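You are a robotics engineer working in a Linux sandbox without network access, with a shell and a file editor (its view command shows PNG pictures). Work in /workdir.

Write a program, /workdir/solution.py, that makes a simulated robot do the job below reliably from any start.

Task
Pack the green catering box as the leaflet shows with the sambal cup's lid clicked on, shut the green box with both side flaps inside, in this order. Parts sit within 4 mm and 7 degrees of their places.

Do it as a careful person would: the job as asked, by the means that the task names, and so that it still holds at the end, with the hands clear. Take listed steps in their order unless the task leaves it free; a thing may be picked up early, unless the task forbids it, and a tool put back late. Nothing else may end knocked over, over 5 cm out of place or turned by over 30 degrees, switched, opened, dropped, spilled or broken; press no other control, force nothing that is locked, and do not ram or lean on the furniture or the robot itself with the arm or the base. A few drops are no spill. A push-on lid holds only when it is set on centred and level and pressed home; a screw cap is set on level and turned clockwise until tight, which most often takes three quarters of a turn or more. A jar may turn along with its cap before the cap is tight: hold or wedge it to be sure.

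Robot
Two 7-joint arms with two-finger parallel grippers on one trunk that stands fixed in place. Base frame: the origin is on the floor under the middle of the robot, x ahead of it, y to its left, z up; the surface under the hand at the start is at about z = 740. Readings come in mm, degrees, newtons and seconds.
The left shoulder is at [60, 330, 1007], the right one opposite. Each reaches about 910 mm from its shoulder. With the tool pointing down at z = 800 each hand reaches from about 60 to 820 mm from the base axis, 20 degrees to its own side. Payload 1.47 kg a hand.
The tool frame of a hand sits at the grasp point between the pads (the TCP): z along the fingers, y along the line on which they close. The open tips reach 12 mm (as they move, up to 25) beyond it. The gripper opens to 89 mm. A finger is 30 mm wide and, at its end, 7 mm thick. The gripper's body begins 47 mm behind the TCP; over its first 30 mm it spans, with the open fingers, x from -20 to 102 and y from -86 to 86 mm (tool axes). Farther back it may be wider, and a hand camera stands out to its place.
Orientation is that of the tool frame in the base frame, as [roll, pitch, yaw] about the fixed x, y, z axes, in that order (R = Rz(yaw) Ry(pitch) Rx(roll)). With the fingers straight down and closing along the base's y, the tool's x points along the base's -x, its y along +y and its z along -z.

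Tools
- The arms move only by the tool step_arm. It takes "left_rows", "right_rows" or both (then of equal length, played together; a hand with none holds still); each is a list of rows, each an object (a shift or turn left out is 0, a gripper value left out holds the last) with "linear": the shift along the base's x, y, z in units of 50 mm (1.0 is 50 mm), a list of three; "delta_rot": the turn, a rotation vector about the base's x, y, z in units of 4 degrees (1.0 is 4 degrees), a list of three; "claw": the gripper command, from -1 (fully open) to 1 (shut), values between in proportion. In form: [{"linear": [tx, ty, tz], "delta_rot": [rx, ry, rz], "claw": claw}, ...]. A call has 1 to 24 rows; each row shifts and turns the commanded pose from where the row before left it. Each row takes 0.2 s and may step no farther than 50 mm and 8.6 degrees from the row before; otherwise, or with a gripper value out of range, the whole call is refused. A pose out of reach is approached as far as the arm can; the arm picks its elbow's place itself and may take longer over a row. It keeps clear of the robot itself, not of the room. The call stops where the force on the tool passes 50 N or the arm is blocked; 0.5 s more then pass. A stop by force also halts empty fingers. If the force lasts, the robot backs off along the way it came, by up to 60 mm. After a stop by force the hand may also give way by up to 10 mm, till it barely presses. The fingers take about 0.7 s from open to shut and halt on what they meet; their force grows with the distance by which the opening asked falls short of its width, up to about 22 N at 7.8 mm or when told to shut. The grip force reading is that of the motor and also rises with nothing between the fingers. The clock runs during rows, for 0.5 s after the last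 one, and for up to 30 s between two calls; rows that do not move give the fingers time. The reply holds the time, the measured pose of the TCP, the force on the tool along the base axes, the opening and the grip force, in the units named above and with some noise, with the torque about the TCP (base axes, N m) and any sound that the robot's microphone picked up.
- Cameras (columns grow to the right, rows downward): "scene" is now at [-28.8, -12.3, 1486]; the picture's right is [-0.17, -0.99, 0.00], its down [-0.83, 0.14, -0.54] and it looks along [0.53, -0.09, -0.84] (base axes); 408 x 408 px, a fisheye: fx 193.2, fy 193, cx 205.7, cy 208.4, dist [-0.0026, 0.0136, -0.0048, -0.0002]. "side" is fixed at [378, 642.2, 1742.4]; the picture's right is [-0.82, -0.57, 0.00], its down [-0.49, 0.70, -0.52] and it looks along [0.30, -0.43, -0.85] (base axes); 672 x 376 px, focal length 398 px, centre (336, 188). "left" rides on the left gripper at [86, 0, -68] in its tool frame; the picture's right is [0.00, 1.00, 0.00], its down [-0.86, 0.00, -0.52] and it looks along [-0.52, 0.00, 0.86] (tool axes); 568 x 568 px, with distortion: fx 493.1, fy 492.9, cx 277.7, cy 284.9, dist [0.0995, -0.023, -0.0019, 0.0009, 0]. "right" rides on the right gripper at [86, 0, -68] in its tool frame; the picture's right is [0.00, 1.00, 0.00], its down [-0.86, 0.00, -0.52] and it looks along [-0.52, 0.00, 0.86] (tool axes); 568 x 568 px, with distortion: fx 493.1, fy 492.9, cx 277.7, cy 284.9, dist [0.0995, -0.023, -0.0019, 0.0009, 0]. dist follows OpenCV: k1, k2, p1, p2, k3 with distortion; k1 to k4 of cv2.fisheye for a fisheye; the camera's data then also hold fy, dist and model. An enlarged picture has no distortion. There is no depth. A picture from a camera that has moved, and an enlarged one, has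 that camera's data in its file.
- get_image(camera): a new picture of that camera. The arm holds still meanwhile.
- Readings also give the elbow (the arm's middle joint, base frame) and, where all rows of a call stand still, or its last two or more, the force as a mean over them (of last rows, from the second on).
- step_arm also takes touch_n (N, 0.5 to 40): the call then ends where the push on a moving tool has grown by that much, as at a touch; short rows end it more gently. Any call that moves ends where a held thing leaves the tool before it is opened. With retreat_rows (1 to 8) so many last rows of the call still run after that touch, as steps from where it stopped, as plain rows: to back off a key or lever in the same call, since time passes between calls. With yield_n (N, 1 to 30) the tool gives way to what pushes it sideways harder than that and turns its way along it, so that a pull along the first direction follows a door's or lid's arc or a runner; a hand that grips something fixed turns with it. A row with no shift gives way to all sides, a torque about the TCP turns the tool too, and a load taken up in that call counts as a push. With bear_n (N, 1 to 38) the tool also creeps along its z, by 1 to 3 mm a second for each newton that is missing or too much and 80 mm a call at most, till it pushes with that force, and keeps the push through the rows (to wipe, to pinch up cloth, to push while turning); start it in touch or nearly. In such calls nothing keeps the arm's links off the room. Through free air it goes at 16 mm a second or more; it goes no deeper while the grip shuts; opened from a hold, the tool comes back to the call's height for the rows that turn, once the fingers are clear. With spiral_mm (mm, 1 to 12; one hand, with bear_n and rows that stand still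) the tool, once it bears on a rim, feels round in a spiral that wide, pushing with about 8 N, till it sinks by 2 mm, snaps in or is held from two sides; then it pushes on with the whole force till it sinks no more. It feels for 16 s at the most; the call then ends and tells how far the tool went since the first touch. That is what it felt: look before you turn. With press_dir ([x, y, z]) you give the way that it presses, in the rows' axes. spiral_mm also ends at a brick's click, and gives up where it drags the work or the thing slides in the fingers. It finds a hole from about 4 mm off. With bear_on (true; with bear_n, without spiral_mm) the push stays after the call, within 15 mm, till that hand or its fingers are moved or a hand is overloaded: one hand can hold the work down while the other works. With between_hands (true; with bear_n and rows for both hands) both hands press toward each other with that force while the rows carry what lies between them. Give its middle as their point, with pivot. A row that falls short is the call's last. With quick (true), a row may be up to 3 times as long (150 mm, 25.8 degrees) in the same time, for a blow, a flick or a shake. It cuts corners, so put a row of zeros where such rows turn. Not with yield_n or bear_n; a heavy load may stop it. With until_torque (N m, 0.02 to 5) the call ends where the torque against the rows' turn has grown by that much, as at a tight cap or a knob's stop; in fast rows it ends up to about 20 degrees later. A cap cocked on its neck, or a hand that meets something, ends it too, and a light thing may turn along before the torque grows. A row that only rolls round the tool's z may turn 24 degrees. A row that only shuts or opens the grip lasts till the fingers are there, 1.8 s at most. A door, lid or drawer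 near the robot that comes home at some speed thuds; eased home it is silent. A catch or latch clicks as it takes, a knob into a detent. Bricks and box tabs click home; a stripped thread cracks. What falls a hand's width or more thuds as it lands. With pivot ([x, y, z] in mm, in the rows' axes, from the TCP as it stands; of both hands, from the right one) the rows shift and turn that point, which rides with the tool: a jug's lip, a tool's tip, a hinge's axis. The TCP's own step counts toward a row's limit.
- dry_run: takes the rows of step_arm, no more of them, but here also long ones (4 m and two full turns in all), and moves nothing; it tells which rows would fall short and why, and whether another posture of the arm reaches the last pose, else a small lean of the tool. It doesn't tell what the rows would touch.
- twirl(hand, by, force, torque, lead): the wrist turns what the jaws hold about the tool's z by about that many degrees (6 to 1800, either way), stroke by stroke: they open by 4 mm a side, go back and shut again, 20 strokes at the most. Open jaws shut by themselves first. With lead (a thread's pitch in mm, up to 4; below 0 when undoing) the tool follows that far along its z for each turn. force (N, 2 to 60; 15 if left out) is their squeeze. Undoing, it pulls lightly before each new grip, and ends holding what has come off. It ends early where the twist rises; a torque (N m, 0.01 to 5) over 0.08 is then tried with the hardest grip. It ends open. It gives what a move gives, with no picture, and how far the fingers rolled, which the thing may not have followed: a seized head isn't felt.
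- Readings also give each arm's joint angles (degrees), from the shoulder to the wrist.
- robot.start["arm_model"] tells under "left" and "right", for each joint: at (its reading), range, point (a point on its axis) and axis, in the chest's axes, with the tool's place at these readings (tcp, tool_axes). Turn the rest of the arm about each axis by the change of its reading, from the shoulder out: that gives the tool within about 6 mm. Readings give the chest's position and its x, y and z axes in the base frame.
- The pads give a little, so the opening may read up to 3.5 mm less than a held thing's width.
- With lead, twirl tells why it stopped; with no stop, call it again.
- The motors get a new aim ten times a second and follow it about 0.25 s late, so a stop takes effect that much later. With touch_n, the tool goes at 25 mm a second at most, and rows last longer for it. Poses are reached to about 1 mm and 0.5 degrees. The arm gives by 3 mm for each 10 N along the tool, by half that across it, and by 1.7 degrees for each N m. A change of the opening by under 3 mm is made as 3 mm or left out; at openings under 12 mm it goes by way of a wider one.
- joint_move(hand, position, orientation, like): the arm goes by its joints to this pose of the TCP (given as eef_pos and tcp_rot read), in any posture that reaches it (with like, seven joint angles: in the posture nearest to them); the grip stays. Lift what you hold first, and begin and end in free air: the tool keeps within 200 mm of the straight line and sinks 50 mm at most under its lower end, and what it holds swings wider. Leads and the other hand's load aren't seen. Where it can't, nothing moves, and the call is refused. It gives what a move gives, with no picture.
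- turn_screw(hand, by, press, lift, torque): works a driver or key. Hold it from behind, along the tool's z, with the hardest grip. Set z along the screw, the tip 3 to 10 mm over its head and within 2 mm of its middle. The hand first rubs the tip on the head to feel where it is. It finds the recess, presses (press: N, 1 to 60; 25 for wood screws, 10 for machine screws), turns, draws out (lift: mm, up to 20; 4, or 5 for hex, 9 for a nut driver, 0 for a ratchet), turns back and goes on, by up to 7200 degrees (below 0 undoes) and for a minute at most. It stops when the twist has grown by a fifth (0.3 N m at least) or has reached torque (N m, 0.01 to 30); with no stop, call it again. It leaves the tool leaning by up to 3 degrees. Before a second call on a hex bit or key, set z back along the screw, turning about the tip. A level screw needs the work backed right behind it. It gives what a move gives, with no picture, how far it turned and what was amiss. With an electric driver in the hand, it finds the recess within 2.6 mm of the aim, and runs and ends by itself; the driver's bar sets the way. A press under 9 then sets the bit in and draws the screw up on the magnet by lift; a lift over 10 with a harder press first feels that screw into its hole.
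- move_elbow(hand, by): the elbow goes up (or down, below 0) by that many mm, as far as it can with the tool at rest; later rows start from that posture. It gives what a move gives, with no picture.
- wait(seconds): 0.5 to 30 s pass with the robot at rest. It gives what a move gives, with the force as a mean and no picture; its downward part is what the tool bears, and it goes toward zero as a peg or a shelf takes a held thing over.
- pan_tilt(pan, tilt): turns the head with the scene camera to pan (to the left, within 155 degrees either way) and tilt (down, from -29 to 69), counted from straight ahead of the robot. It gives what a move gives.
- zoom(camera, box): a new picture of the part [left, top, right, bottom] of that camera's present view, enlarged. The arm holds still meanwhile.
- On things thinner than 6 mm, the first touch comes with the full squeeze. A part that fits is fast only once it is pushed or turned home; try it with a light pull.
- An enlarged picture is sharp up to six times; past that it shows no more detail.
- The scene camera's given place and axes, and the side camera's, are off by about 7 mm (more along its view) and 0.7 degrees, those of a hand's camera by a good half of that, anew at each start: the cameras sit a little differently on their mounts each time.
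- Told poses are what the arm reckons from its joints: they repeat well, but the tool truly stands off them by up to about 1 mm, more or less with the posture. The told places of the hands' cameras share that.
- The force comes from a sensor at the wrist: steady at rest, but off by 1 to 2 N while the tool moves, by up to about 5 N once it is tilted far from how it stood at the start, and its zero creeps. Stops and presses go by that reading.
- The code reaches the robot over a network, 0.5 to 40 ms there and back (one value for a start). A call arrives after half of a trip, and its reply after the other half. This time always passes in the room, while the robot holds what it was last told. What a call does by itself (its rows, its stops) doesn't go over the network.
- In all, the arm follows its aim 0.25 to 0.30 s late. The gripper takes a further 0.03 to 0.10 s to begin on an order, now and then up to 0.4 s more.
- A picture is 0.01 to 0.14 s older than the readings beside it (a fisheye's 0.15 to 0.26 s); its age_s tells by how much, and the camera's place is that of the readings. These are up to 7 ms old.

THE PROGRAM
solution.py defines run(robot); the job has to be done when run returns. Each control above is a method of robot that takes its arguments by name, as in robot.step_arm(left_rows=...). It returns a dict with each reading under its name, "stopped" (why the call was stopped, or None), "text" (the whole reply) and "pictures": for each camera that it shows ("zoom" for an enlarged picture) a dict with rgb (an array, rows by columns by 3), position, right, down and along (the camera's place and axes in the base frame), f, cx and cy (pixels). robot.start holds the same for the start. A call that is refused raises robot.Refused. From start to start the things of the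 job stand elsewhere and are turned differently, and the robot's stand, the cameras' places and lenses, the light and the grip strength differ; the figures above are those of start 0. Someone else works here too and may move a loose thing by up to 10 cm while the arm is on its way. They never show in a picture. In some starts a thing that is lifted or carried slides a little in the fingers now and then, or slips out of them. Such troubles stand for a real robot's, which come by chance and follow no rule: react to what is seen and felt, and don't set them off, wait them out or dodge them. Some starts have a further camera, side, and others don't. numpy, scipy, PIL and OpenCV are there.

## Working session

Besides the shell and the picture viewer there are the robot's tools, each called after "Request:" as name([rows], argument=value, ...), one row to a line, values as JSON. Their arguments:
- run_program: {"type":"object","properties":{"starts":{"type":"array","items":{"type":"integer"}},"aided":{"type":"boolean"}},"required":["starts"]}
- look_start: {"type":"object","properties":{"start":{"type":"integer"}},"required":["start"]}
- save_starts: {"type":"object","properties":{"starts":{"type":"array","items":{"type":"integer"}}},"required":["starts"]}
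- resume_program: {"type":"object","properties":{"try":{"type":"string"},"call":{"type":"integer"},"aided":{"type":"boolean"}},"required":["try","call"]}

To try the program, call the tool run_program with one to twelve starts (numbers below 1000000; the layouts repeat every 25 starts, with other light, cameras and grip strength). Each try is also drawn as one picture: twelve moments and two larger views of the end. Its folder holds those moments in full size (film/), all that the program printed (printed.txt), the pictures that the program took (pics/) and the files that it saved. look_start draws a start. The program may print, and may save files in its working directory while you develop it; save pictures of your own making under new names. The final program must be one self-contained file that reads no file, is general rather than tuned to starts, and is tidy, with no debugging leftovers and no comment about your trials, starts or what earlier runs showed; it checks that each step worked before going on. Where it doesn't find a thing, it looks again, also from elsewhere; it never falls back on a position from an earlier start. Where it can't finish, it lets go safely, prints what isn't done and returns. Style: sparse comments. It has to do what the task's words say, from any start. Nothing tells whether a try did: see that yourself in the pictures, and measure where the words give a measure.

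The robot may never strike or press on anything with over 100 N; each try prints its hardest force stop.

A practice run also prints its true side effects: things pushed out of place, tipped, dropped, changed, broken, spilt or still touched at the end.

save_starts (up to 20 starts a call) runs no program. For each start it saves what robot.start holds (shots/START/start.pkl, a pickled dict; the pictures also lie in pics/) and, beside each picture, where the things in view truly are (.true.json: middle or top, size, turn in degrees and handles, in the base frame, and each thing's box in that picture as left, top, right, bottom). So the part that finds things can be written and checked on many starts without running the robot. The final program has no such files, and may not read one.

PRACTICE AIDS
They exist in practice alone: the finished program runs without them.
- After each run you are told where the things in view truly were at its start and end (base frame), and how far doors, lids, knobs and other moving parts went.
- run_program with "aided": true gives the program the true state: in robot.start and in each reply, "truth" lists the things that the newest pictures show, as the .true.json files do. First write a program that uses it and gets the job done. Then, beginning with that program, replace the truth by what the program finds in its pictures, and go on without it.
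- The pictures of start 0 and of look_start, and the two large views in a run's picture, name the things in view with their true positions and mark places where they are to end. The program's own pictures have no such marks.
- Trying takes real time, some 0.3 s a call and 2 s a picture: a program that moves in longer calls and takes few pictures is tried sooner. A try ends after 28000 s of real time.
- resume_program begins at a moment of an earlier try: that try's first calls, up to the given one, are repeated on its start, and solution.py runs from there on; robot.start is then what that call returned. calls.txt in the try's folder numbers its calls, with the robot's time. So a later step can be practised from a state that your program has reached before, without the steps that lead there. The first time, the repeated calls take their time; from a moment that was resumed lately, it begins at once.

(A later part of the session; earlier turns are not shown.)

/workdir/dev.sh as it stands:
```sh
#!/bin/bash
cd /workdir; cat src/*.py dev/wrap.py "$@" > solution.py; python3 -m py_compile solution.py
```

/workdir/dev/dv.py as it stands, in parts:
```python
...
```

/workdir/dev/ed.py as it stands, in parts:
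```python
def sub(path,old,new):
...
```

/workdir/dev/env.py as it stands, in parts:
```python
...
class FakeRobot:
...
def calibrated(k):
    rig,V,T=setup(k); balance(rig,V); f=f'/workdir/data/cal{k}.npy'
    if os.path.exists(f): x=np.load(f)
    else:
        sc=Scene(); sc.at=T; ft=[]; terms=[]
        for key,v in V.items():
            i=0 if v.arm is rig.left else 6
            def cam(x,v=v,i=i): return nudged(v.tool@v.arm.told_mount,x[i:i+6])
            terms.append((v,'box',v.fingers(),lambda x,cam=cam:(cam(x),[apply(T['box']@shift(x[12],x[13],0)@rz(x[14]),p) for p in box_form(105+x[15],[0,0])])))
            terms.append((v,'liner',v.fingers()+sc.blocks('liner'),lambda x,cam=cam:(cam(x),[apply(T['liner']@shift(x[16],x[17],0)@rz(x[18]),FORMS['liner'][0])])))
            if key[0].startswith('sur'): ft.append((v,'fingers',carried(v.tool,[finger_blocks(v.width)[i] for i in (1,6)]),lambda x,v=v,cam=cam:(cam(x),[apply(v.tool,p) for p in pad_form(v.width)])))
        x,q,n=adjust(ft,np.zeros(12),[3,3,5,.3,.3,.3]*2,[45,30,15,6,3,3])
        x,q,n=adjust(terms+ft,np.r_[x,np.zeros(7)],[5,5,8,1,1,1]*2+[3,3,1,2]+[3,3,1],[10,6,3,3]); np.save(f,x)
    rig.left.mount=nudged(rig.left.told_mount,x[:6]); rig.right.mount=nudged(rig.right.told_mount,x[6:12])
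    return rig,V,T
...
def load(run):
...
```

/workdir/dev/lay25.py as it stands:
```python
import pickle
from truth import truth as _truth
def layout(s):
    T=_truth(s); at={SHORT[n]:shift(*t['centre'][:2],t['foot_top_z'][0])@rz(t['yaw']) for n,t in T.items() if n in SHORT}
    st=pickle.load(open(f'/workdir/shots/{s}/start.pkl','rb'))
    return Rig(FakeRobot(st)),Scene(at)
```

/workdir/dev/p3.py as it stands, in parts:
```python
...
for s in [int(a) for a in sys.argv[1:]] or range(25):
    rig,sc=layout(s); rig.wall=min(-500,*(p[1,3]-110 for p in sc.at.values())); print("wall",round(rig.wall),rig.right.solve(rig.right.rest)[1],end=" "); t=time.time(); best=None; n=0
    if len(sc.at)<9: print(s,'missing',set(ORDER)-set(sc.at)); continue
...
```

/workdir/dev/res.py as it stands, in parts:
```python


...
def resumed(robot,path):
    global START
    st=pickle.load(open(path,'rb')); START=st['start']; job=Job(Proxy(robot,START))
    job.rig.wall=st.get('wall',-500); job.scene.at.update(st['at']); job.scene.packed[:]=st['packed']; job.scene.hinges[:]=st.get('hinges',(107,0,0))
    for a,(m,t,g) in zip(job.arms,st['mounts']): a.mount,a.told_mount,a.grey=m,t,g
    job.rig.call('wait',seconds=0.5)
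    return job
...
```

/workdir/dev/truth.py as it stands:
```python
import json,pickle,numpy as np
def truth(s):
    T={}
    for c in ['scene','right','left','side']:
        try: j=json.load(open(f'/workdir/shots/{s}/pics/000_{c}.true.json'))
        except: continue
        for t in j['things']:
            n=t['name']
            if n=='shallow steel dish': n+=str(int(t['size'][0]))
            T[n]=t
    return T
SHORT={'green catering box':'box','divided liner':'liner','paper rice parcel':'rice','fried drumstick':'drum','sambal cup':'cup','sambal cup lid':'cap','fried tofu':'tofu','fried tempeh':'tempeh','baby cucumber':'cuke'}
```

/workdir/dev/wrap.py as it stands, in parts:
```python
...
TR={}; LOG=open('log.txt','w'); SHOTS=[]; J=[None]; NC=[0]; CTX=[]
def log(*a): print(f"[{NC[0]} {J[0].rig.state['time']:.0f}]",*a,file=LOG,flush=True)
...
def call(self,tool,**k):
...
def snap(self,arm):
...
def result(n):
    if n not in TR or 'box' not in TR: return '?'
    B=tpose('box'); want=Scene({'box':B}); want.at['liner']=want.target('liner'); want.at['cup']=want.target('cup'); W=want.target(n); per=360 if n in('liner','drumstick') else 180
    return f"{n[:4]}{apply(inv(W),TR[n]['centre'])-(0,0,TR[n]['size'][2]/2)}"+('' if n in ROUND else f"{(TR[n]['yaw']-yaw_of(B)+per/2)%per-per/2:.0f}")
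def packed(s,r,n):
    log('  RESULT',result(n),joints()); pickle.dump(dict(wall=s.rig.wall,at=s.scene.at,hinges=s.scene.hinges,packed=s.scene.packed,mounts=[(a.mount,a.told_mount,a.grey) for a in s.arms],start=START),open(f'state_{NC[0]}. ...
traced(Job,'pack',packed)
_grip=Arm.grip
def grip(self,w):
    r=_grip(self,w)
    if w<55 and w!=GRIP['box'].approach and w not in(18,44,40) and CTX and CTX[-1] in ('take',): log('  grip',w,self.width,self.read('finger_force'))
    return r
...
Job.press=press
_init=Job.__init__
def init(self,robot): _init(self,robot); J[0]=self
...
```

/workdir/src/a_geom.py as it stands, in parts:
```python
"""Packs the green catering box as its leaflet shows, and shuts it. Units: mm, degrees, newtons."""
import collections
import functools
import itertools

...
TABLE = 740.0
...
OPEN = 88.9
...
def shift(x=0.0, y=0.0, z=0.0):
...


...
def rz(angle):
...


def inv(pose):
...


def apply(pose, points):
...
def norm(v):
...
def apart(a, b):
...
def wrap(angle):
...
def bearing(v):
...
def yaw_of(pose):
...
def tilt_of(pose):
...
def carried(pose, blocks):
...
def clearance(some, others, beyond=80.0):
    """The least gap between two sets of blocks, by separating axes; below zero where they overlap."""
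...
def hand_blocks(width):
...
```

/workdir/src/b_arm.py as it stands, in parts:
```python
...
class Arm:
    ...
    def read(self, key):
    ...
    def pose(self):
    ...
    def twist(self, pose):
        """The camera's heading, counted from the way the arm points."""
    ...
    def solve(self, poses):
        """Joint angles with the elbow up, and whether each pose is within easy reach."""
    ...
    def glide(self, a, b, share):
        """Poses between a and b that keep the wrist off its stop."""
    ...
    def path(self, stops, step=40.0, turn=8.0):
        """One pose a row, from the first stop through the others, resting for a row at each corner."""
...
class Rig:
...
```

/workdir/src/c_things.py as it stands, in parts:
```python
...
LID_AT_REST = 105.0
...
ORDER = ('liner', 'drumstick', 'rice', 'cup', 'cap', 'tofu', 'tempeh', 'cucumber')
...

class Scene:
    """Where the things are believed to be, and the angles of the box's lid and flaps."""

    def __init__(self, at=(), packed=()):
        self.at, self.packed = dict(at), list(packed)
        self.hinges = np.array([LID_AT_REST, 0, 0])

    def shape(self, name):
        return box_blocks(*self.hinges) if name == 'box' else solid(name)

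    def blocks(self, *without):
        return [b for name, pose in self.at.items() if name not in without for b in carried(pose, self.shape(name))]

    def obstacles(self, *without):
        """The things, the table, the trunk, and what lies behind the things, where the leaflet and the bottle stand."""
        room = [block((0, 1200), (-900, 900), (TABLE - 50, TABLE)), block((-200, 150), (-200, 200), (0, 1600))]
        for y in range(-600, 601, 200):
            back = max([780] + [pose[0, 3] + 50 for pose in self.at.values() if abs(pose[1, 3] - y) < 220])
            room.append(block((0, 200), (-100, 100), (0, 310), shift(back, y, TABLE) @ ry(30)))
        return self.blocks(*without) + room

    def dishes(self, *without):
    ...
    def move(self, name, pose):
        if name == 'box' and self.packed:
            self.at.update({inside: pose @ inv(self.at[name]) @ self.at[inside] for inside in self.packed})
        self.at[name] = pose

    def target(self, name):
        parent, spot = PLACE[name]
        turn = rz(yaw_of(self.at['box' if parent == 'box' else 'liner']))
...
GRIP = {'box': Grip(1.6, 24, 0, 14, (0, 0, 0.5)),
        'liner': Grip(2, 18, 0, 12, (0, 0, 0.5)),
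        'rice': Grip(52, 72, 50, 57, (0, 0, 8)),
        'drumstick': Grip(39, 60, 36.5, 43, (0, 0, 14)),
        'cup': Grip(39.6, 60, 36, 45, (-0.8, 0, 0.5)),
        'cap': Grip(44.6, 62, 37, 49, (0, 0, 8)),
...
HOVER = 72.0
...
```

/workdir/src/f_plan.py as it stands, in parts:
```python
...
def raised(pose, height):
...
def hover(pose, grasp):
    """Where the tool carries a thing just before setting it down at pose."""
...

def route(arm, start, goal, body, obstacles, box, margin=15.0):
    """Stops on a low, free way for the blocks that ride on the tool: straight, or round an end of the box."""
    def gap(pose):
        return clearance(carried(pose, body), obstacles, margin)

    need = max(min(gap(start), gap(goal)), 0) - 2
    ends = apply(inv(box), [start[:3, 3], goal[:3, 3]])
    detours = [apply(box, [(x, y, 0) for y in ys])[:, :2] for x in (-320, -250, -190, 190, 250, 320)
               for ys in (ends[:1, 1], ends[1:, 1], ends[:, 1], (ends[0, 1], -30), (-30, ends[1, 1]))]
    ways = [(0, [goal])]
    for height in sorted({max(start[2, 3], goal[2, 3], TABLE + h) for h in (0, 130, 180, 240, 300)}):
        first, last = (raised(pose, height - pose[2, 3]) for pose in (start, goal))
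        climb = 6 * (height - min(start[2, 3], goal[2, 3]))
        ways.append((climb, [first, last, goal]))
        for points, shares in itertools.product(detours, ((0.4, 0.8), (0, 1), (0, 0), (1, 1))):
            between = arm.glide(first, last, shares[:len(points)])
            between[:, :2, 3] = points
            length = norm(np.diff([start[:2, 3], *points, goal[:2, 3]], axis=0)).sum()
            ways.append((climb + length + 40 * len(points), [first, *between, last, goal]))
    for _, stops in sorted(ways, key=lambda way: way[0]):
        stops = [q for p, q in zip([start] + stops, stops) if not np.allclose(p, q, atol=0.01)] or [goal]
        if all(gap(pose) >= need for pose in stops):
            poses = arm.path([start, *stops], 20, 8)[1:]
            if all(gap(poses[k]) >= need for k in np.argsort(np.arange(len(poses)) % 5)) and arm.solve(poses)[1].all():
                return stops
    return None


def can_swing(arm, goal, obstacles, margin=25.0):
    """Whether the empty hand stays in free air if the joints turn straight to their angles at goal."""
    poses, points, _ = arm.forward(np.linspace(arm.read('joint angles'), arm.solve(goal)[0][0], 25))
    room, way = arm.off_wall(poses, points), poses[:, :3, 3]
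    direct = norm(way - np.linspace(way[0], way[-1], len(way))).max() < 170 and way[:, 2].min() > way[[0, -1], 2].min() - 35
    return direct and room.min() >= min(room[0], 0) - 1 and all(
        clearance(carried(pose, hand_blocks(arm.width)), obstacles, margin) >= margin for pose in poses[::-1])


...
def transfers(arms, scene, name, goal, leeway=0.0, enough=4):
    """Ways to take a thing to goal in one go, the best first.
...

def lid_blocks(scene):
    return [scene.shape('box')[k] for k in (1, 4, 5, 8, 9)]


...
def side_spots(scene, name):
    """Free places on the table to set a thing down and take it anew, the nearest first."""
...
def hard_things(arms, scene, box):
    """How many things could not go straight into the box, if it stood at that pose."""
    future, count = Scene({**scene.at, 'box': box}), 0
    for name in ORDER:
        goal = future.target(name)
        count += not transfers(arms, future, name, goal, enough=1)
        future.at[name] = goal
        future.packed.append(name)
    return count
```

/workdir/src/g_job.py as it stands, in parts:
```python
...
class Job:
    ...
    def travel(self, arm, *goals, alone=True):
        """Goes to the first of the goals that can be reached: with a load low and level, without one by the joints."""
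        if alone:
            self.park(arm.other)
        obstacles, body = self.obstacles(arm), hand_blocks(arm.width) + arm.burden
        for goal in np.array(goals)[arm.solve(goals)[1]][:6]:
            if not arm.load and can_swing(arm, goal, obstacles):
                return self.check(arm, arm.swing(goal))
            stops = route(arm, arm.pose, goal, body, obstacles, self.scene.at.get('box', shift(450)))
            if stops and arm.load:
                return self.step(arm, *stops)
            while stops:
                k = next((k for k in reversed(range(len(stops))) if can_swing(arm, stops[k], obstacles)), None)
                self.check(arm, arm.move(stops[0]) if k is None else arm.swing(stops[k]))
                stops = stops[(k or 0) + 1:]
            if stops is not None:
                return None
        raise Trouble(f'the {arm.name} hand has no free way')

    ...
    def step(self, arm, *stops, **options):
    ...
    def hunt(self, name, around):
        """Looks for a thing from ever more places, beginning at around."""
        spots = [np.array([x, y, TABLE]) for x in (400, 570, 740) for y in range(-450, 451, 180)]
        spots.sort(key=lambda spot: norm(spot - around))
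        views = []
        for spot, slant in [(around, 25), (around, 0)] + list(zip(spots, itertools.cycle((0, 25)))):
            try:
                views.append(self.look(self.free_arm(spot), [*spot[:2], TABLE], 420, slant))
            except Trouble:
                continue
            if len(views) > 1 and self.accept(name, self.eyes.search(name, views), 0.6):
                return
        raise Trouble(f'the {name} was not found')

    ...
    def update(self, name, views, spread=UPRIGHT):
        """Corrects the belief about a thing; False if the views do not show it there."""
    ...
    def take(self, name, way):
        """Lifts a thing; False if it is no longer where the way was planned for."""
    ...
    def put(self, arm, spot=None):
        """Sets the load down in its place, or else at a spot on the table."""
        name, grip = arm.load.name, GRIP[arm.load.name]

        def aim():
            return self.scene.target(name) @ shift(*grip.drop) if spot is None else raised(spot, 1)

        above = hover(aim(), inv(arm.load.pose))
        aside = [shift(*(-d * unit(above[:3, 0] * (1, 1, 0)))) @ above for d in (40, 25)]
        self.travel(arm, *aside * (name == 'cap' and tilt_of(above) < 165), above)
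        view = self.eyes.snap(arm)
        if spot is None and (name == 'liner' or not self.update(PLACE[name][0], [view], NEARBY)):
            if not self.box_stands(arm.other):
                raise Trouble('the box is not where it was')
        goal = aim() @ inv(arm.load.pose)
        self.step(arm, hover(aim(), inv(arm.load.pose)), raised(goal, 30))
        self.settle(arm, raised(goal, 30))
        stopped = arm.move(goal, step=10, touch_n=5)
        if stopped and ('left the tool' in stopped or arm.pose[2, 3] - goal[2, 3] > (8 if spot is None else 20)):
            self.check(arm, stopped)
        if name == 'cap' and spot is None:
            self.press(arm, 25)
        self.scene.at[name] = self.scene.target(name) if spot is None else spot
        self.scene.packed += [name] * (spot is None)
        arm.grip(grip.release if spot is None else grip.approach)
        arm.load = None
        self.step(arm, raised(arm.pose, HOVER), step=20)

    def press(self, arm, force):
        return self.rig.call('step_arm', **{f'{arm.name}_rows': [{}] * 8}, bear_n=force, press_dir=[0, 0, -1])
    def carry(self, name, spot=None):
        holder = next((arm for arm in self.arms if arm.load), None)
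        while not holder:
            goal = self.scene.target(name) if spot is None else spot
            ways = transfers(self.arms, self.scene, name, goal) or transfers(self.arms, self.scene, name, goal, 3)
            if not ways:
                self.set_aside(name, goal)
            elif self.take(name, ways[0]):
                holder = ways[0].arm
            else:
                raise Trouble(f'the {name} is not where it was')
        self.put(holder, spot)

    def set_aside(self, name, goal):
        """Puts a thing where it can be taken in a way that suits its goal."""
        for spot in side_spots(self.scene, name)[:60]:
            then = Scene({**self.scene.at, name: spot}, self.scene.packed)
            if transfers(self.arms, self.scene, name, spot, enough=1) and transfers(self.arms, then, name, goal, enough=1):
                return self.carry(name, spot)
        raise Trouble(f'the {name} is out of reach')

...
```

View /workdir/t.png

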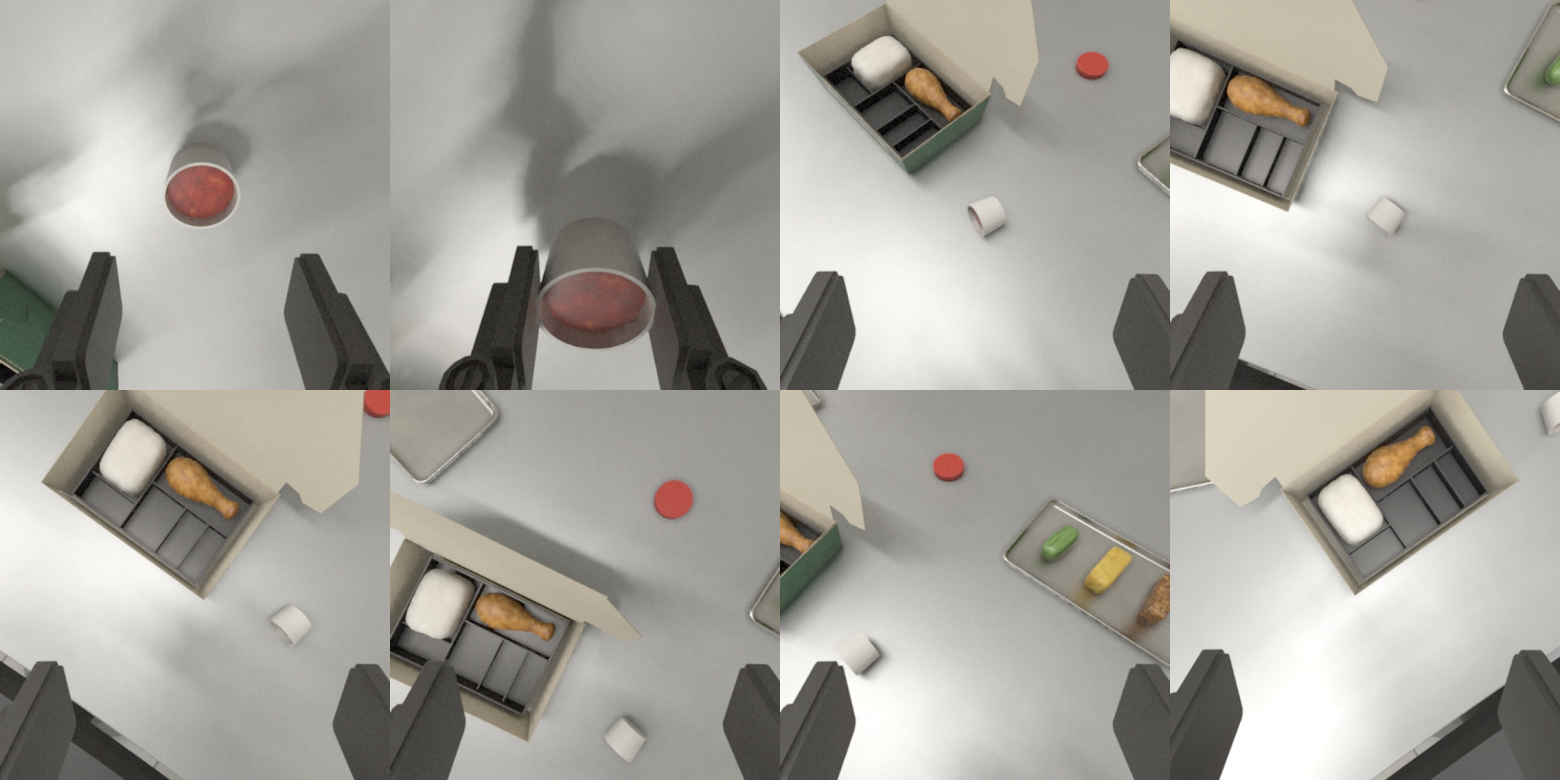

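```bash
cd /workdir
cat > dev/p6.py <<'E'
exec(open('/workdir/dev/env.py').read()); exec(open('/workdir/dev/lay25.py').read())
def desc(G): return f"{round(bearing(G[:3,1])+90)%360}/{np.degrees(np.arcsin(G[2,0])):.0f}"
rig,sc=layout(4); sc.at['box']=shift(370,0,740)@rz(-90); name='liner'; goal=sc.target(name)
for spot in side_spots(sc,name)[:60]:
    then=Scene({**sc.at,name:spot},sc.packed); W=transfers(rig.arms,sc,name,spot)
    if W and transfers(rig.arms,then,name,goal,enough=1):
        for w in W:
            held=w.turn@w.grasp; body=hand_blocks(GRIP[name].width)+carried(inv(held),sc.shape(name))
            a,b=hover(sc.at[name],held),hover(spot,w.grasp)
            r=route(w.arm,a,b,body,sc.obstacles(name)+carried(w.arm.other.rest,hand_blocks(OPEN)),sc.at['box'])
            print(spot[:2,3],yaw_of(spot),w.arm.name,desc(w.grasp),round(w.cost),r and len(r),w.arm.solve(w.arm.path([a,b],20,8))[1].astype(int), w.arm.solve([a])[0])
        break
E
python3 dev/p6.py; grep -n "liner" runs/023_start4/log.txt | head; grep -n -B3 -A12 "STOP" runs/021_start2/log.txt | cut -c1-160 | head -40
```

```text
[ 540. -180.] 89.99999999999999 left 270/38 118 1 [1 1 1 1 1 1 1 1 1 1 1 1 1 1 1 1 1 1] [[ 32.9  66.5   0.   44.6 -37.9  48.1  68.5]]
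4:[18 23]   search liner 8 0.73 err [ 5.1 -1.4  0. ] 0.3
29:[53 96] pack liner
30:[53 96] set_aside liner
31:[53 96] take liner
32:[56 106]   fit liner [18] 0.96 moved 1.3 err [-0.1  0.   0. ] 0.1 
33:[59 110]   fit liner [19] 0.86 moved 0.8 err [ 0.3  0.5 -0.5] 0.2 
34:[59 110]   fit liner [18, 19] 0.87 moved 0.5 err [0.2 0.4 0. ] 0.2 
61-[73 130] TROUBLE in put the box is not where it was
62-[73 130] TROUBLE in pack the box is not where it was
63-[74 131] inspect
64:[76 139] STOP step_arm stopped in row 9 (left hand): the held thing left the tool; the commanded pose is now the measured one l[3,-14,-13,104,13,98,66] r[8,-
65-[76 139] EXTRA step_arm {'heard': 'thud', 'stopped in row 9 (left hand)': 'the held thing left the tool; the commanded pose is now the measured one'}
66-[76 139] TEXT step_arm heard: thud
67-[76 139] TROUBLE in inspect the liner slipped out of the fingers
```

```bash
cd /workdir; cat > dev/p6.py <<'E'
exec(open('/workdir/dev/env.py').read())
def desc(G): return f"{round(bearing(G[:3,1])+90)%360}/{np.degrees(np.arcsin(G[2,0])):.0f}"
rig,V=load('023_start4'); sc=Scene(V[18].s['at']); name='liner'; goal=sc.target(name)
for spot in side_spots(sc,name)[:60]:
    then=Scene({**sc.at,name:spot},sc.packed); W=transfers(rig.arms,sc,name,spot,enough=1)
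    if W and transfers(rig.arms,then,name,goal,enough=1):
        for w in transfers(rig.arms,sc,name,spot):
            held=w.turn@w.grasp; body=hand_blocks(GRIP[name].width)+carried(inv(held),sc.shape(name))
            a,b=hover(sc.at[name],held),hover(spot,w.grasp); ob=sc.obstacles(name)+carried(w.arm.other.rest,hand_blocks(OPEN))
            r=route(w.arm,a,b,body,ob,sc.at['box']); P=w.arm.path([a,b],20,8)
            print(spot[:2,3],yaw_of(spot),w.arm.name,desc(w.grasp),round(w.cost),r and len(r),w.arm.solve(P)[1].astype(int), w.arm.solve([a,b])[0],np.array([clearance(carried(p,body),ob) for p in P]))
            b2=hover(raised(spot,1),inv(V[20].load.pose)); print(w.arm.solve([b2]), b2[:3,3], b[:3,3])
        break
E
python3 dev/p6.py
```

```text
[ 540. -180.] 89.99999999999999 left 270/38 115 1 [1 1 1 1 1 1 1 1 1 1 1 1 1 1 1 1 1 1] [[ 32.8  65.9   0.   45.6 -38.1  47.6  68.7]
 [ 57.   40.2   0.   88.1 -51.5  41.3  93.9]] [ 9.5 24.  38.6 42.  42.  42.  42.  42.  35.6 23.2 10.7  8.1  9.6  3.1  0.6  8.6  6.   2.5]
(array([[ 56.9,  40. ,   0. ,  88.5, -51.8,  40.6,  94.3]]), array([ True])) [ 505.1 -203.7  847.6] [ 505.1 -203.7  847.9]
```

```bash
cd /workdir; cat > dev/p6.py <<'E'
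exec(open('/workdir/dev/env.py').read()); exec(open('/workdir/dev/lay25.py').read())
def desc(G): return f"{round(bearing(G[:3,1])+90)%360}/{np.degrees(np.arcsin(G[2,0])):.0f}"
for s,box,who in ((0,(370,0,-90),'tempeh'),(6,(466,0,-90),'tofu'),(8,(434,-70,-90),'cap'),(13,(370,-35,-60),'drumstick'),(5,(370,-105,-120),'cup'),(2,(370,0,-90),'rice')):
    rig,sc=layout(s); sc.at['box']=shift(*box[:2],740)@rz(box[2])
    for name in ORDER:
        goal=sc.target(name)
        if name==who:
            w=transfers(rig.arms,sc,name,goal)[0]
            held=w.turn@w.grasp; body=hand_blocks(GRIP[name].width)+carried(inv(held),sc.shape(name))
            a,b=hover(sc.at[name],held),hover(goal,w.grasp); ob=sc.obstacles(name)+carried(w.arm.other.rest,hand_blocks(OPEN)); B=inv(sc.at['box'])
            print(s,name,desc(w.grasp),apply(B,a[:3,3]),round(bearing((B@a)[:3,1])+90),apply(B,b[:3,3]),w.arm.twist(a),w.arm.twist(b))
            for via in ([],[(200,-25)],[(250,-25)],[(250,-130),(70,-130)]):
                for sh in (0,1):
                    st=w.arm.glide(a,b,[sh]*len(via)) if via else []
                    if via: st[:,:2,3]=apply(sc.at['box'],[(*v,0) for v in via])[:,:2]
                    P=w.arm.path([a,*st,b],20,8)
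                    print('  ',via,sh,w.arm.solve(P)[1].all(),' '.join(f'{clearance(carried(p,body),ob):.0f}' for p in P[::2]))
            break
        sc.at[name]=goal; sc.packed.append(name)
E
python3 dev/p6.py | awk '!seen[$0]++' | cut -c1-170 | head -50
```

```text
0 tempeh 90/0 [377.  221.  116.1] 87 [ 72.8 -25.  116.1] 2.0670035687641644 -42.033795321835896
   [] 0 True 72 72 54 45 45 22 9 6 10 -9 15
   [] 1 True 72 72 54 45 45 22 9 6 10 -9 15
   [(200, -25)] 0 True 72 72 72 72 72 58 43 56 46 40 14 14 15
   [(200, -25)] 1 True 72 72 72 72 72 57 44 51 46 34 15 15 15
   [(250, -25)] 0 True 72 72 72 72 72 72 72 72 65 46 14 14 15
   [(250, -25)] 1 True 72 72 72 72 72 72 72 72 59 43 15 15 15
   [(250, -130), (70, -130)] 0 False 72 72 72 72 72 72 72 72 72 53 34 32 31 31 31 31 15 15 15
   [(250, -130), (70, -130)] 1 False 72 72 72 72 72 72 72 72 72 51 34 32 32 32 32 32 15 15 15
6 tofu 90/0 [398.  200.  111.5] 79 [ 42.4 -25.  111.5] -4.596504906420847 -37.05476856908339
   [] 0 True 38 45 45 45 48 24 10 5 6 -14 -7 13
   [] 1 True 38 45 45 45 48 24 10 5 6 -14 -7 13
   [(200, -25)] 0 True 38 45 45 45 72 61 49 62 51 30 12 13 13
   [(200, -25)] 1 True 38 45 45 45 72 57 44 43 41 13 13 13 13
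   [(250, -25)] 0 True 38 45 45 47 72 72 72 72 72 41 21 12 13 13
   [(250, -25)] 1 True 38 45 45 48 72 72 72 72 60 41 13 13 13 13
   [(250, -130), (70, -130)] 0 True 38 45 45 51 72 72 72 72 72 72 72 72 50 31 31 31 15 15 13
   [(250, -130), (70, -130)] 1 True 38 45 45 53 72 72 72 72 72 72 72 72 49 33 33 33 15 15 13
8 cap 180/32 [ 22.6 405.6 101.6] 128 [  4.7 -24.5 101.6] 21.058139019217293 53.83347776981128
   [] 0 True 58 72 72 71 40 10 -22 -38 -46 -29 6 17
   [] 1 True 58 72 72 71 40 10 -22 -38 -46 -29 6 17
   [(200, -25)] 0 True 58 65 47 45 34 18 -7 -22 -13 -11 7 35 62 48 17 15 18 17
   [(200, -25)] 1 True 58 65 47 45 45 37 5 -11 -9 -11 0 32 63 49 17 15 17 17
   [(250, -25)] 0 True 58 62 45 45 45 31 13 -11 -8 2 21 54 72 72 69 42 15 15 17 17
   [(250, -25)] 1 True 58 62 45 45 45 44 21 -1 8 6 28 52 72 72 72 43 16 15 17 17
   [(250, -130), (70, -130)] 0 False 58 65 46 45 35 20 -5 -22 -11 -12 8 35 66 72 72 72 72 67 39 31 -0 20 15 15 17
   [(250, -130), (70, -130)] 1 True 58 65 46 45 45 37 4 -15 -12 -8 7 29 61 72 72 72 72 59 38 29 31 19 15 15 17
13 drumstick 0/0 [-53.8 367.7 104.3] -35 [ 10.9  27.3 104.3] -82.3914736448641 -13.214254654461627
   [] 0 True 35 65 72 53 17 -18 -38 -36 -19 17
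   [] 1 True 35 65 72 53 17 -18 -38 -36 -19 17
   [(200, -25)] 0 True 35 72 72 54 23 -1 -24 -40 -24 -26 -1 35 32 42 16 15 15 18
   [(200, -25)] 1 True 35 72 72 64 36 5 -24 -39 -17 -22 3 35 36 39 17 15 18 18
   [(250, -25)] 0 True 35 72 72 58 28 12 -17 -31 -25 -8 17 42 38 31 35 42 16 15 16 18
   [(250, -25)] 1 False 35 72 72 67 41 11 -17 -29 -19 -6 16 32 20 25 36 42 16 15 18 18
   [(250, -130), (70, -130)] 0 True 35 72 72 53 21 -5 -24 -41 -27 -31 1 34 37 24 32 46 56 71 50 27 9 -1 15 15 18 21
   [(250, -130), (70, -130)] 1 False 35 72 72 61 32 3 -24 -44 -24 -26 6 35 33 22 18 46 46 46 35 35 7 -3 15 15 18 22
5 cup 180/-12 [178.6 420.6 113.7] 206 [  1.4 -24.5 113.7] 99.45674801506914 20.66896584637442
   [] 0 True 72 72 72 72 72 56 19 -17 -38 -38 -22 13 25
   [] 1 True 72 72 72 72 72 56 19 -17 -38 -38 -22 13 25
   [(200, -25)] 0 False 72 72 72 72 72 44 6 -30 -4 10 18 42 34 33 15 15 25 25
   [(200, -25)] 1 False 72 72 72 72 72 57 33 -1 -23 10 22 42 50 33 15 15 25 25
   [(250, -25)] 0 False 72 72 72 72 72 44 9 -16 9 35 45 48 33 38 47 16 15 25 25
   [(250, -25)] 1 False 72 72 72 72 72 64 33 -1 -17 11 44 68 50 50 46 16 15 25 25
   [(250, -130), (70, -130)] 0 False 72 72 72 72 72 41 2 -16 10 29 35 47 14 -24 -54 -53 -39 -36 -16 4 22 15 15 25
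   [(250, -130), (70, -130)] 1 False 72 72 72 72 72 60 24 -10 -14 22 41 58 31 -1 -35 -39 -48 -28 -8 12 25 15 15 25
2 rice 90/26 [-353.   365.1  115.9] 89 [-55.8  16.8 115.9] -2.9610263366500362 39.987121019200345
   [] 0 False 47 72 72 72 72 47 21 -3 -18 -26 -26 3
   [] 1 False 47 72 72 72 72 47 21 -3 -18 -26 -26 3
   [(200, -25)] 0 True 47 67 72 72 72 50 34 9 -17 -7 -29 -18 -29 -31 -9 13 35 25 28 16 15 19 29 23 16
   [(200, -25)] 1 True 47 67 72 72 72 50 34 8 -17 -7 -29 -18 -29 -31 -8 14 35 25 28 16 15 19 29 23 16
```

```bash
cd /workdir; cat > /tmp/e.py <<'E'
exec(open('/workdir/dev/ed.py').read())
between('src/c_things.py','class Scene:','    def shape(self','''class Scene:
    """Where the things are believed to be, and the angles of the box's lid and flaps."""

    def __init__(self):
        self.at, self.packed, self.trodden = {}, [], []
        self.hinges = np.array([LID_AT_REST, 0, 0])

    def after(self, name, pose):
        """The scene as it would be with a thing at another pose."""
        then = copy.deepcopy(self)
        then.move(name, pose)
        return then

''')
sub('src/c_things.py',"back = max([780] + [pose[0, 3] + 50 for pose in self.at.values() if abs(pose[1, 3] - y) < 220])","back = max([780] + [spot[0] + 50 for spot in self.trodden if abs(spot[1] - y) < 220])")
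sub('src/c_things.py',"""        self.at[name] = pose

    def target""","""        self.at[name] = pose
        self.trodden.append(pose[:2, 3])

    def target""")
sub('src/a_geom.py',"import collections\n","import collections\nimport copy\n")
between('src/f_plan.py','def route(','def can_swing','''def route(arm, start, goal, body, obstacles, box, margin=10.0):
    """Stops on a low, free way for the blocks that ride on the tool: straight, or round an end of the box."""
    def gap(pose):
        return clearance(carried(pose, body), obstacles, margin)

    def free(pose):
        return gap(pose) >= min(margin, first + 0.1 * apart(pose, start), last + 0.1 * apart(pose, goal))

    first, last = gap(start) - 2, max(gap(goal), 0) - 2
    sideways = [*apply(inv(box), [start[:3, 3], goal[:3, 3]])[:, 1], -30, 190]
    detours = [apply(box, [(x, y, 0) for y in ys])[:, :2] for x in (-320, -250, -190, 190, 250, 320)
               for count in (1, 2) for ys in itertools.permutations(sideways, count)]
    ways = [(0, None, np.zeros((0, 2)), ())]
    for height in {max(start[2, 3], goal[2, 3], TABLE + h) for h in (0, 135, 180, 240, 300)}:
        climb = 8 * (height - min(start[2, 3], goal[2, 3]))
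        ways.append((climb + apart(start, goal), height, np.zeros((0, 2)), ()))
        for points, shares in itertools.product(detours, ((0.4, 0.8), (0, 1), (0, 0), (1, 1))):
            length = norm(np.diff([start[:2, 3], *points, goal[:2, 3]], axis=0)).sum()
            ways.append((climb + length + 40 * len(points), height, points, shares[:len(points)]))
    for _, height, points, shares in sorted(ways, key=lambda way: way[0]):
        stops = [goal]
        if height:
            up, over = (raised(pose, height - pose[2, 3]) for pose in (start, goal))
            between = arm.glide(up, over, (0, *shares, 1))
            between[1:-1, :2, 3] = points
            stops = [q for p, q in zip([start, *between], [*between, goal]) if not np.allclose(p, q, atol=0.01)] or stops
        if all(map(free, stops)):
            poses = arm.path([start, *stops], 20, 8)[1:]
            if all(free(poses[k]) for k in np.argsort(np.arange(len(poses)) % 5)) and arm.solve(poses)[1].all():
                return stops
    return None


''')
sub('src/f_plan.py','''def lid_blocks(scene):''','''def best_transfer(arms, scene, name, goal, leeway=0.0):
    """The best transfer for which there is a free way, if any."""
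    for way in transfers(arms, scene, name, goal, leeway)[:6]:
        hold = way.turn @ way.grasp
        body = hand_blocks(GRIP[name].width) + carried(inv(way.grasp), scene.shape(name))
        obstacles = scene.obstacles(name) + carried(way.arm.other.rest, hand_blocks(OPEN))
        if route(way.arm, hover(scene.at[name], hold), hover(goal, way.grasp), body, obstacles, scene.at['box']):
            return way
    return None


def lid_blocks(scene):''')
sub('src/f_plan.py',"future, count = Scene({**scene.at, 'box': box}), 0","future, count = scene.after('box', box), 0")
sub('src/g_job.py',"""            ways = transfers(self.arms, self.scene, name, goal) or transfers(self.arms, self.scene, name, goal, 3)
            if not ways:
                self.set_aside(name, goal)
            elif self.take(name, ways[0]):
                holder = ways[0].arm
""","""            way = best_transfer(self.arms, self.scene, name, goal) or best_transfer(self.arms, self.scene, name, goal, 3)
            if not way:
                self.set_aside(name, goal)
            elif self.take(name, way):
                holder = way.arm
""")
sub('src/g_job.py',"""            then = Scene({**self.scene.at, name: spot}, self.scene.packed)
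            if transfers(self.arms, self.scene, name, spot, enough=1) and transfers(self.arms, then, name, goal, enough=1):""",
"""            if best_transfer(self.arms, self.scene, name, spot) and best_transfer(self.arms, self.scene.after(name, spot), name, goal):""")
sub('src/g_job.py',"*aside * (name == 'cap' and tilt_of(above) < 165), above)","*(aside if name == 'cap' and tilt_of(above) < 165 else ()), above)")
sub('src/g_job.py',"return self.step(arm, *stops)","return self.step(arm, *stops, step=28)")
sub('src/g_job.py',"self.step(arm, raised(arm.pose, HOVER), step=20)\n\n    def press","self.step(arm, arm.pose @ shift(z=-12), raised(arm.pose @ shift(z=-12), HOVER - 12), step=20)\n\n    def press")
sub('dev/lay25.py',"return Rig(FakeRobot(st)),Scene(at)","sc=Scene()\n    for n,p in at.items(): sc.move(n,p)\n    rig=Rig(FakeRobot(st)); rig.wall=min(-500,*(p[1,3]-110 for p in at.values()))\n    return rig,sc")
sub('dev/wrap.py',"want=Scene({'box':B});","want=Scene(); want.at['box']=B;")
sub('dev/wrap.py',"at=s.scene.at,hinges","at=s.scene.at,trodden=s.scene.trodden,hinges")
sub('dev/res.py',"job.scene.at.update(st['at']);","job.scene.at.update(st['at']); job.scene.trodden[:]=st.get('trodden',[]);")
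sub('dev/wrap.py',"""def grip(self,w):
    r=_grip(self,w)
""","""def peek(arm,tag):
    n=arm.load.name; J[0].eyes.snap(arm)
    if n in TR and n!='box': log('  '+tag,result(n),'tilt',TR[n]['tilt'],'box',TR['box']['centre'],TR['box']['yaw'],result('liner'))
def grip(self,w):
    let=self.load and TR and CTX and CTX[-1]=='put'
    if let: peek(self,'BEFORE')
    r=_grip(self,w)
    if let: J[0].rig.call('wait',seconds=0.5); peek(self,'AFTER')
""")
sub('dev/wrap.py',"_init=Job.__init__","""_lose=Job.lose
def lose(self,arm):
    n=arm.load.name; P=arm.pose@arm.load.pose; J[0].rig.call('wait',seconds=1); J[0].rig.call('get_image',camera='scene'); J[0].eyes.snap(arm)
    log('  SLIP',n,CTX,'from',arm.load.origin[:3,3],'at',P[:3,3],'lies',TR.get(n),'box',self.scene.at.get('box',np.eye(4))[:2,3]); return _lose(self,arm)
Job.lose=lose
_insist=Job.insist
def insist(self,name,action):
    try: return _insist(self,name,action)
    except Trouble as e:
        if name in('box','liner','cup') or any(a.load for a in self.arms): raise
        print('SKIP',name,e); self.scene.at.pop(name,None)
Job.insist=insist
_init=Job.__init__""")
sub('src/g_job.py',"for spot, slant in [(around, 25), (around, 0)] + list(zip(spots, itertools.cycle((0, 25)))):","for spot, slant in [(around, 25), (around, 0)] + list(zip(spots, itertools.cycle((0, 25))))[:3]:")
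E
python3 /tmp/e.py; ./dev.sh; sed -i 's/print("wall",round(rig.wall),rig.right.solve(rig.right.rest)\[1\],end=" "); //' dev/p3.py;  (timeout 550 python3 dev/p3.py 0 2 5 6 7 8 10 13 > /tmp/a.txt 2>&1 &  timeout 550 python3 dev/p3.py 15 16 19 20 23 24 > /tmp/b.txt 2>&1; wait); cat /tmp/a.txt /tmp/b.txt
```

```text
0 box [370.   0.] -90 n1 h0 1.6s | box:l0/0 c9 r1 | line:l0/0 c16 r2 | drum:l0/0 c61 r3 | rice:l270/0 c13 r2 | cup:r180/0 c4 r3 | cap:l330/26 c56 r3 | tofu:r90/0 c23 r2 | temp:r90/0 c17 r2 | cucu:r180/-12 c52 r2
2 box [370.   0.] -90 n2 h0 3.4s | box:l0/0 c12 r1 | line:l0/0 c9 r2 | drum:l0/0 c56 r2 | rice:l90/26 c63 r4 h64 4s | cup:r180/0 c23 r3 | cap:l0/0 c14 r3 | tofu:r90/0 c23 r2 | temp:r90/0 c17 r2 | cucu:r180/12 c48 r2
5 box [ 370. -105.] -120 n1 h0 2.0s | box:r270/0 c18 r1 | line:l90/0 c20 r1 | drum:l0/0 c72 r2 | rice:l270/0 c47 r2 | cup:r180/0 c6 r3 2s | cap:r150/-20 c46 r3 | tofu:r90/0 c25 r3 | temp:r270/0 c14 r3 | cucu:r180/12 c49 r3
6 box [466.   0.] -90 n1 h0 1.7s | box:r180/0 c9 r1 | line:l0/0 c18 r2 | drum:l0/0 c66 r3 | rice:l270/0 c22 r2 | cup:r180/0 c4 r2 | cap:r180/0 c14 r3 | tofu:r90/0 c23 r2 | temp:r90/0 c17 r2 | cucu:r180/12 c42 r2
7 box [434.  35.] -90 n1 h0 1.5s | box:l0/0 c10 r1 | line:l90/0 c19 r2 | drum:l0/0 c59 r3 | rice:l270/0 c15 r2 | cup:r180/0 c8 r2 | cap:r180/0 c18 r2 | tofu:r90/12 c36 r2 | temp:r90/12 c23 r2 | cucu:r180/20 c65 r3
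8 box [434. -70.] -90 n1 h0 1.4s | box:r180/0 c18 r1 | line:l90/0 c24 r2 | drum:l0/0 c54 r2 | rice:l90/26 c58 r4 h19 1s | cup:r180/0 c4 r2 | cap:r180/32 c63 r3 | tofu:r90/12 c42 r2 | temp:r90/12 c29 r2 | cucu:r180/12 c41 r2
10 box [402. 140.] -75 n1 h0 1.7s | box:l270/0 c20 r1 | line:l0/0 c23 r2 | drum:l0/0 c52 r3 | rice:l270/0 c15 r3 | cup:r180/0 c17 r1 | cap:r180/0 c27 r2 | tofu:r90/0 c32 r2 | temp:r90/12 c26 r1 | cucu:r180/12 c53 r2
13 box [370. -35.] -60 n2 h0 3.2s | box:l0/0 c16 r1 | line:l0/0 c17 r3 | drum:l0/0 c58 r3 | rice:l270/0 c7 r3 | cup:r180/0 c40 r2 | cap:r30/26 c58 r2 | tofu:r90/0 c23 r2 | temp:r90/0 c17 r2 | cucu:r180/-12 c46 r2
15 box [498. -35.] -90 n1 h0 1.8s | box:r180/0 c8 r1 | line:l0/0 c11 r2 | drum:l0/0 c55 r2 | rice:l270/0 c29 r2 | cup:r180/0 c9 r1 | cap:r180/0 c15 r1 | tofu:r270/26 c67 r2 | temp:r90/32 c62 r3 4s | cucu:r180/26 c63 r3
16 box [ 370. -105.] -105 n1 h0 1.7s | box:r270/12 c33 r1 | line:l0/0 c27 r2 | drum:l0/0 c79 r2 | rice:l270/0 c20 r2 | cup:r180/0 c6 r4 h24 2s | cap:r120/0 c14 r3 1s | tofu:r90/0 c24 r3 1s | temp:r270/0 c17 r3 2s | cucu:r180/12 c47 r3
19 box [434.  70.] -90 n1 h0 1.8s | box:l0/0 c14 r1 | line:l0/0 c20 r2 | drum:l0/0 c57 r3 | rice:l270/0 c15 r2 | cup:l0/0 c5 r3 | cap:r180/0 c22 r2 | tofu:r90/20 c51 r2 | temp:r90/12 c32 r2 | cucu:l0/32 c68 r3
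20 box [402. -70.] -105 n1 h0 1.8s | box:l0/0 c24 r1 | line:l180/0 c25 r2 | drum:l0/0 c69 r2 | rice:l270/0 c19 r2 | cup:l0/12 c27 r3 | cap:r150/0 c14 r3 | tofu:r90/0 c25 r2 | temp:r90/12 c26 r5 h16 1s | cucu:r180/12 c44 r3
23 box [370.   0.] -90 n2 h0 2.9s | box:l0/0 c20 r1 | line:l0/0 c10 r2 | drum:l0/0 c60 r2 | rice:l90/26 c63 r4 h64 4s | cup:r30/20 c39 r2 | cap:r180/0 c20 r2 | tofu:r90/0 c23 r3 | temp:r90/0 c17 r2 | cucu:r180/12 c48 r3
24 box [370.   0.] -90 n1 h0 1.5s | box:l0/0 c26 r1 | line:l90/0 c13 r2 | drum:l0/0 c62 r2 | rice:l270/0 c31 r2 | cup:l0/0 c6 r3 1s | cap:r180/12 c33 r2 | tofu:r90/0 c23 r2 | temp:r90/0 c17 r2 | cucu:r180/12 c48 r2
```

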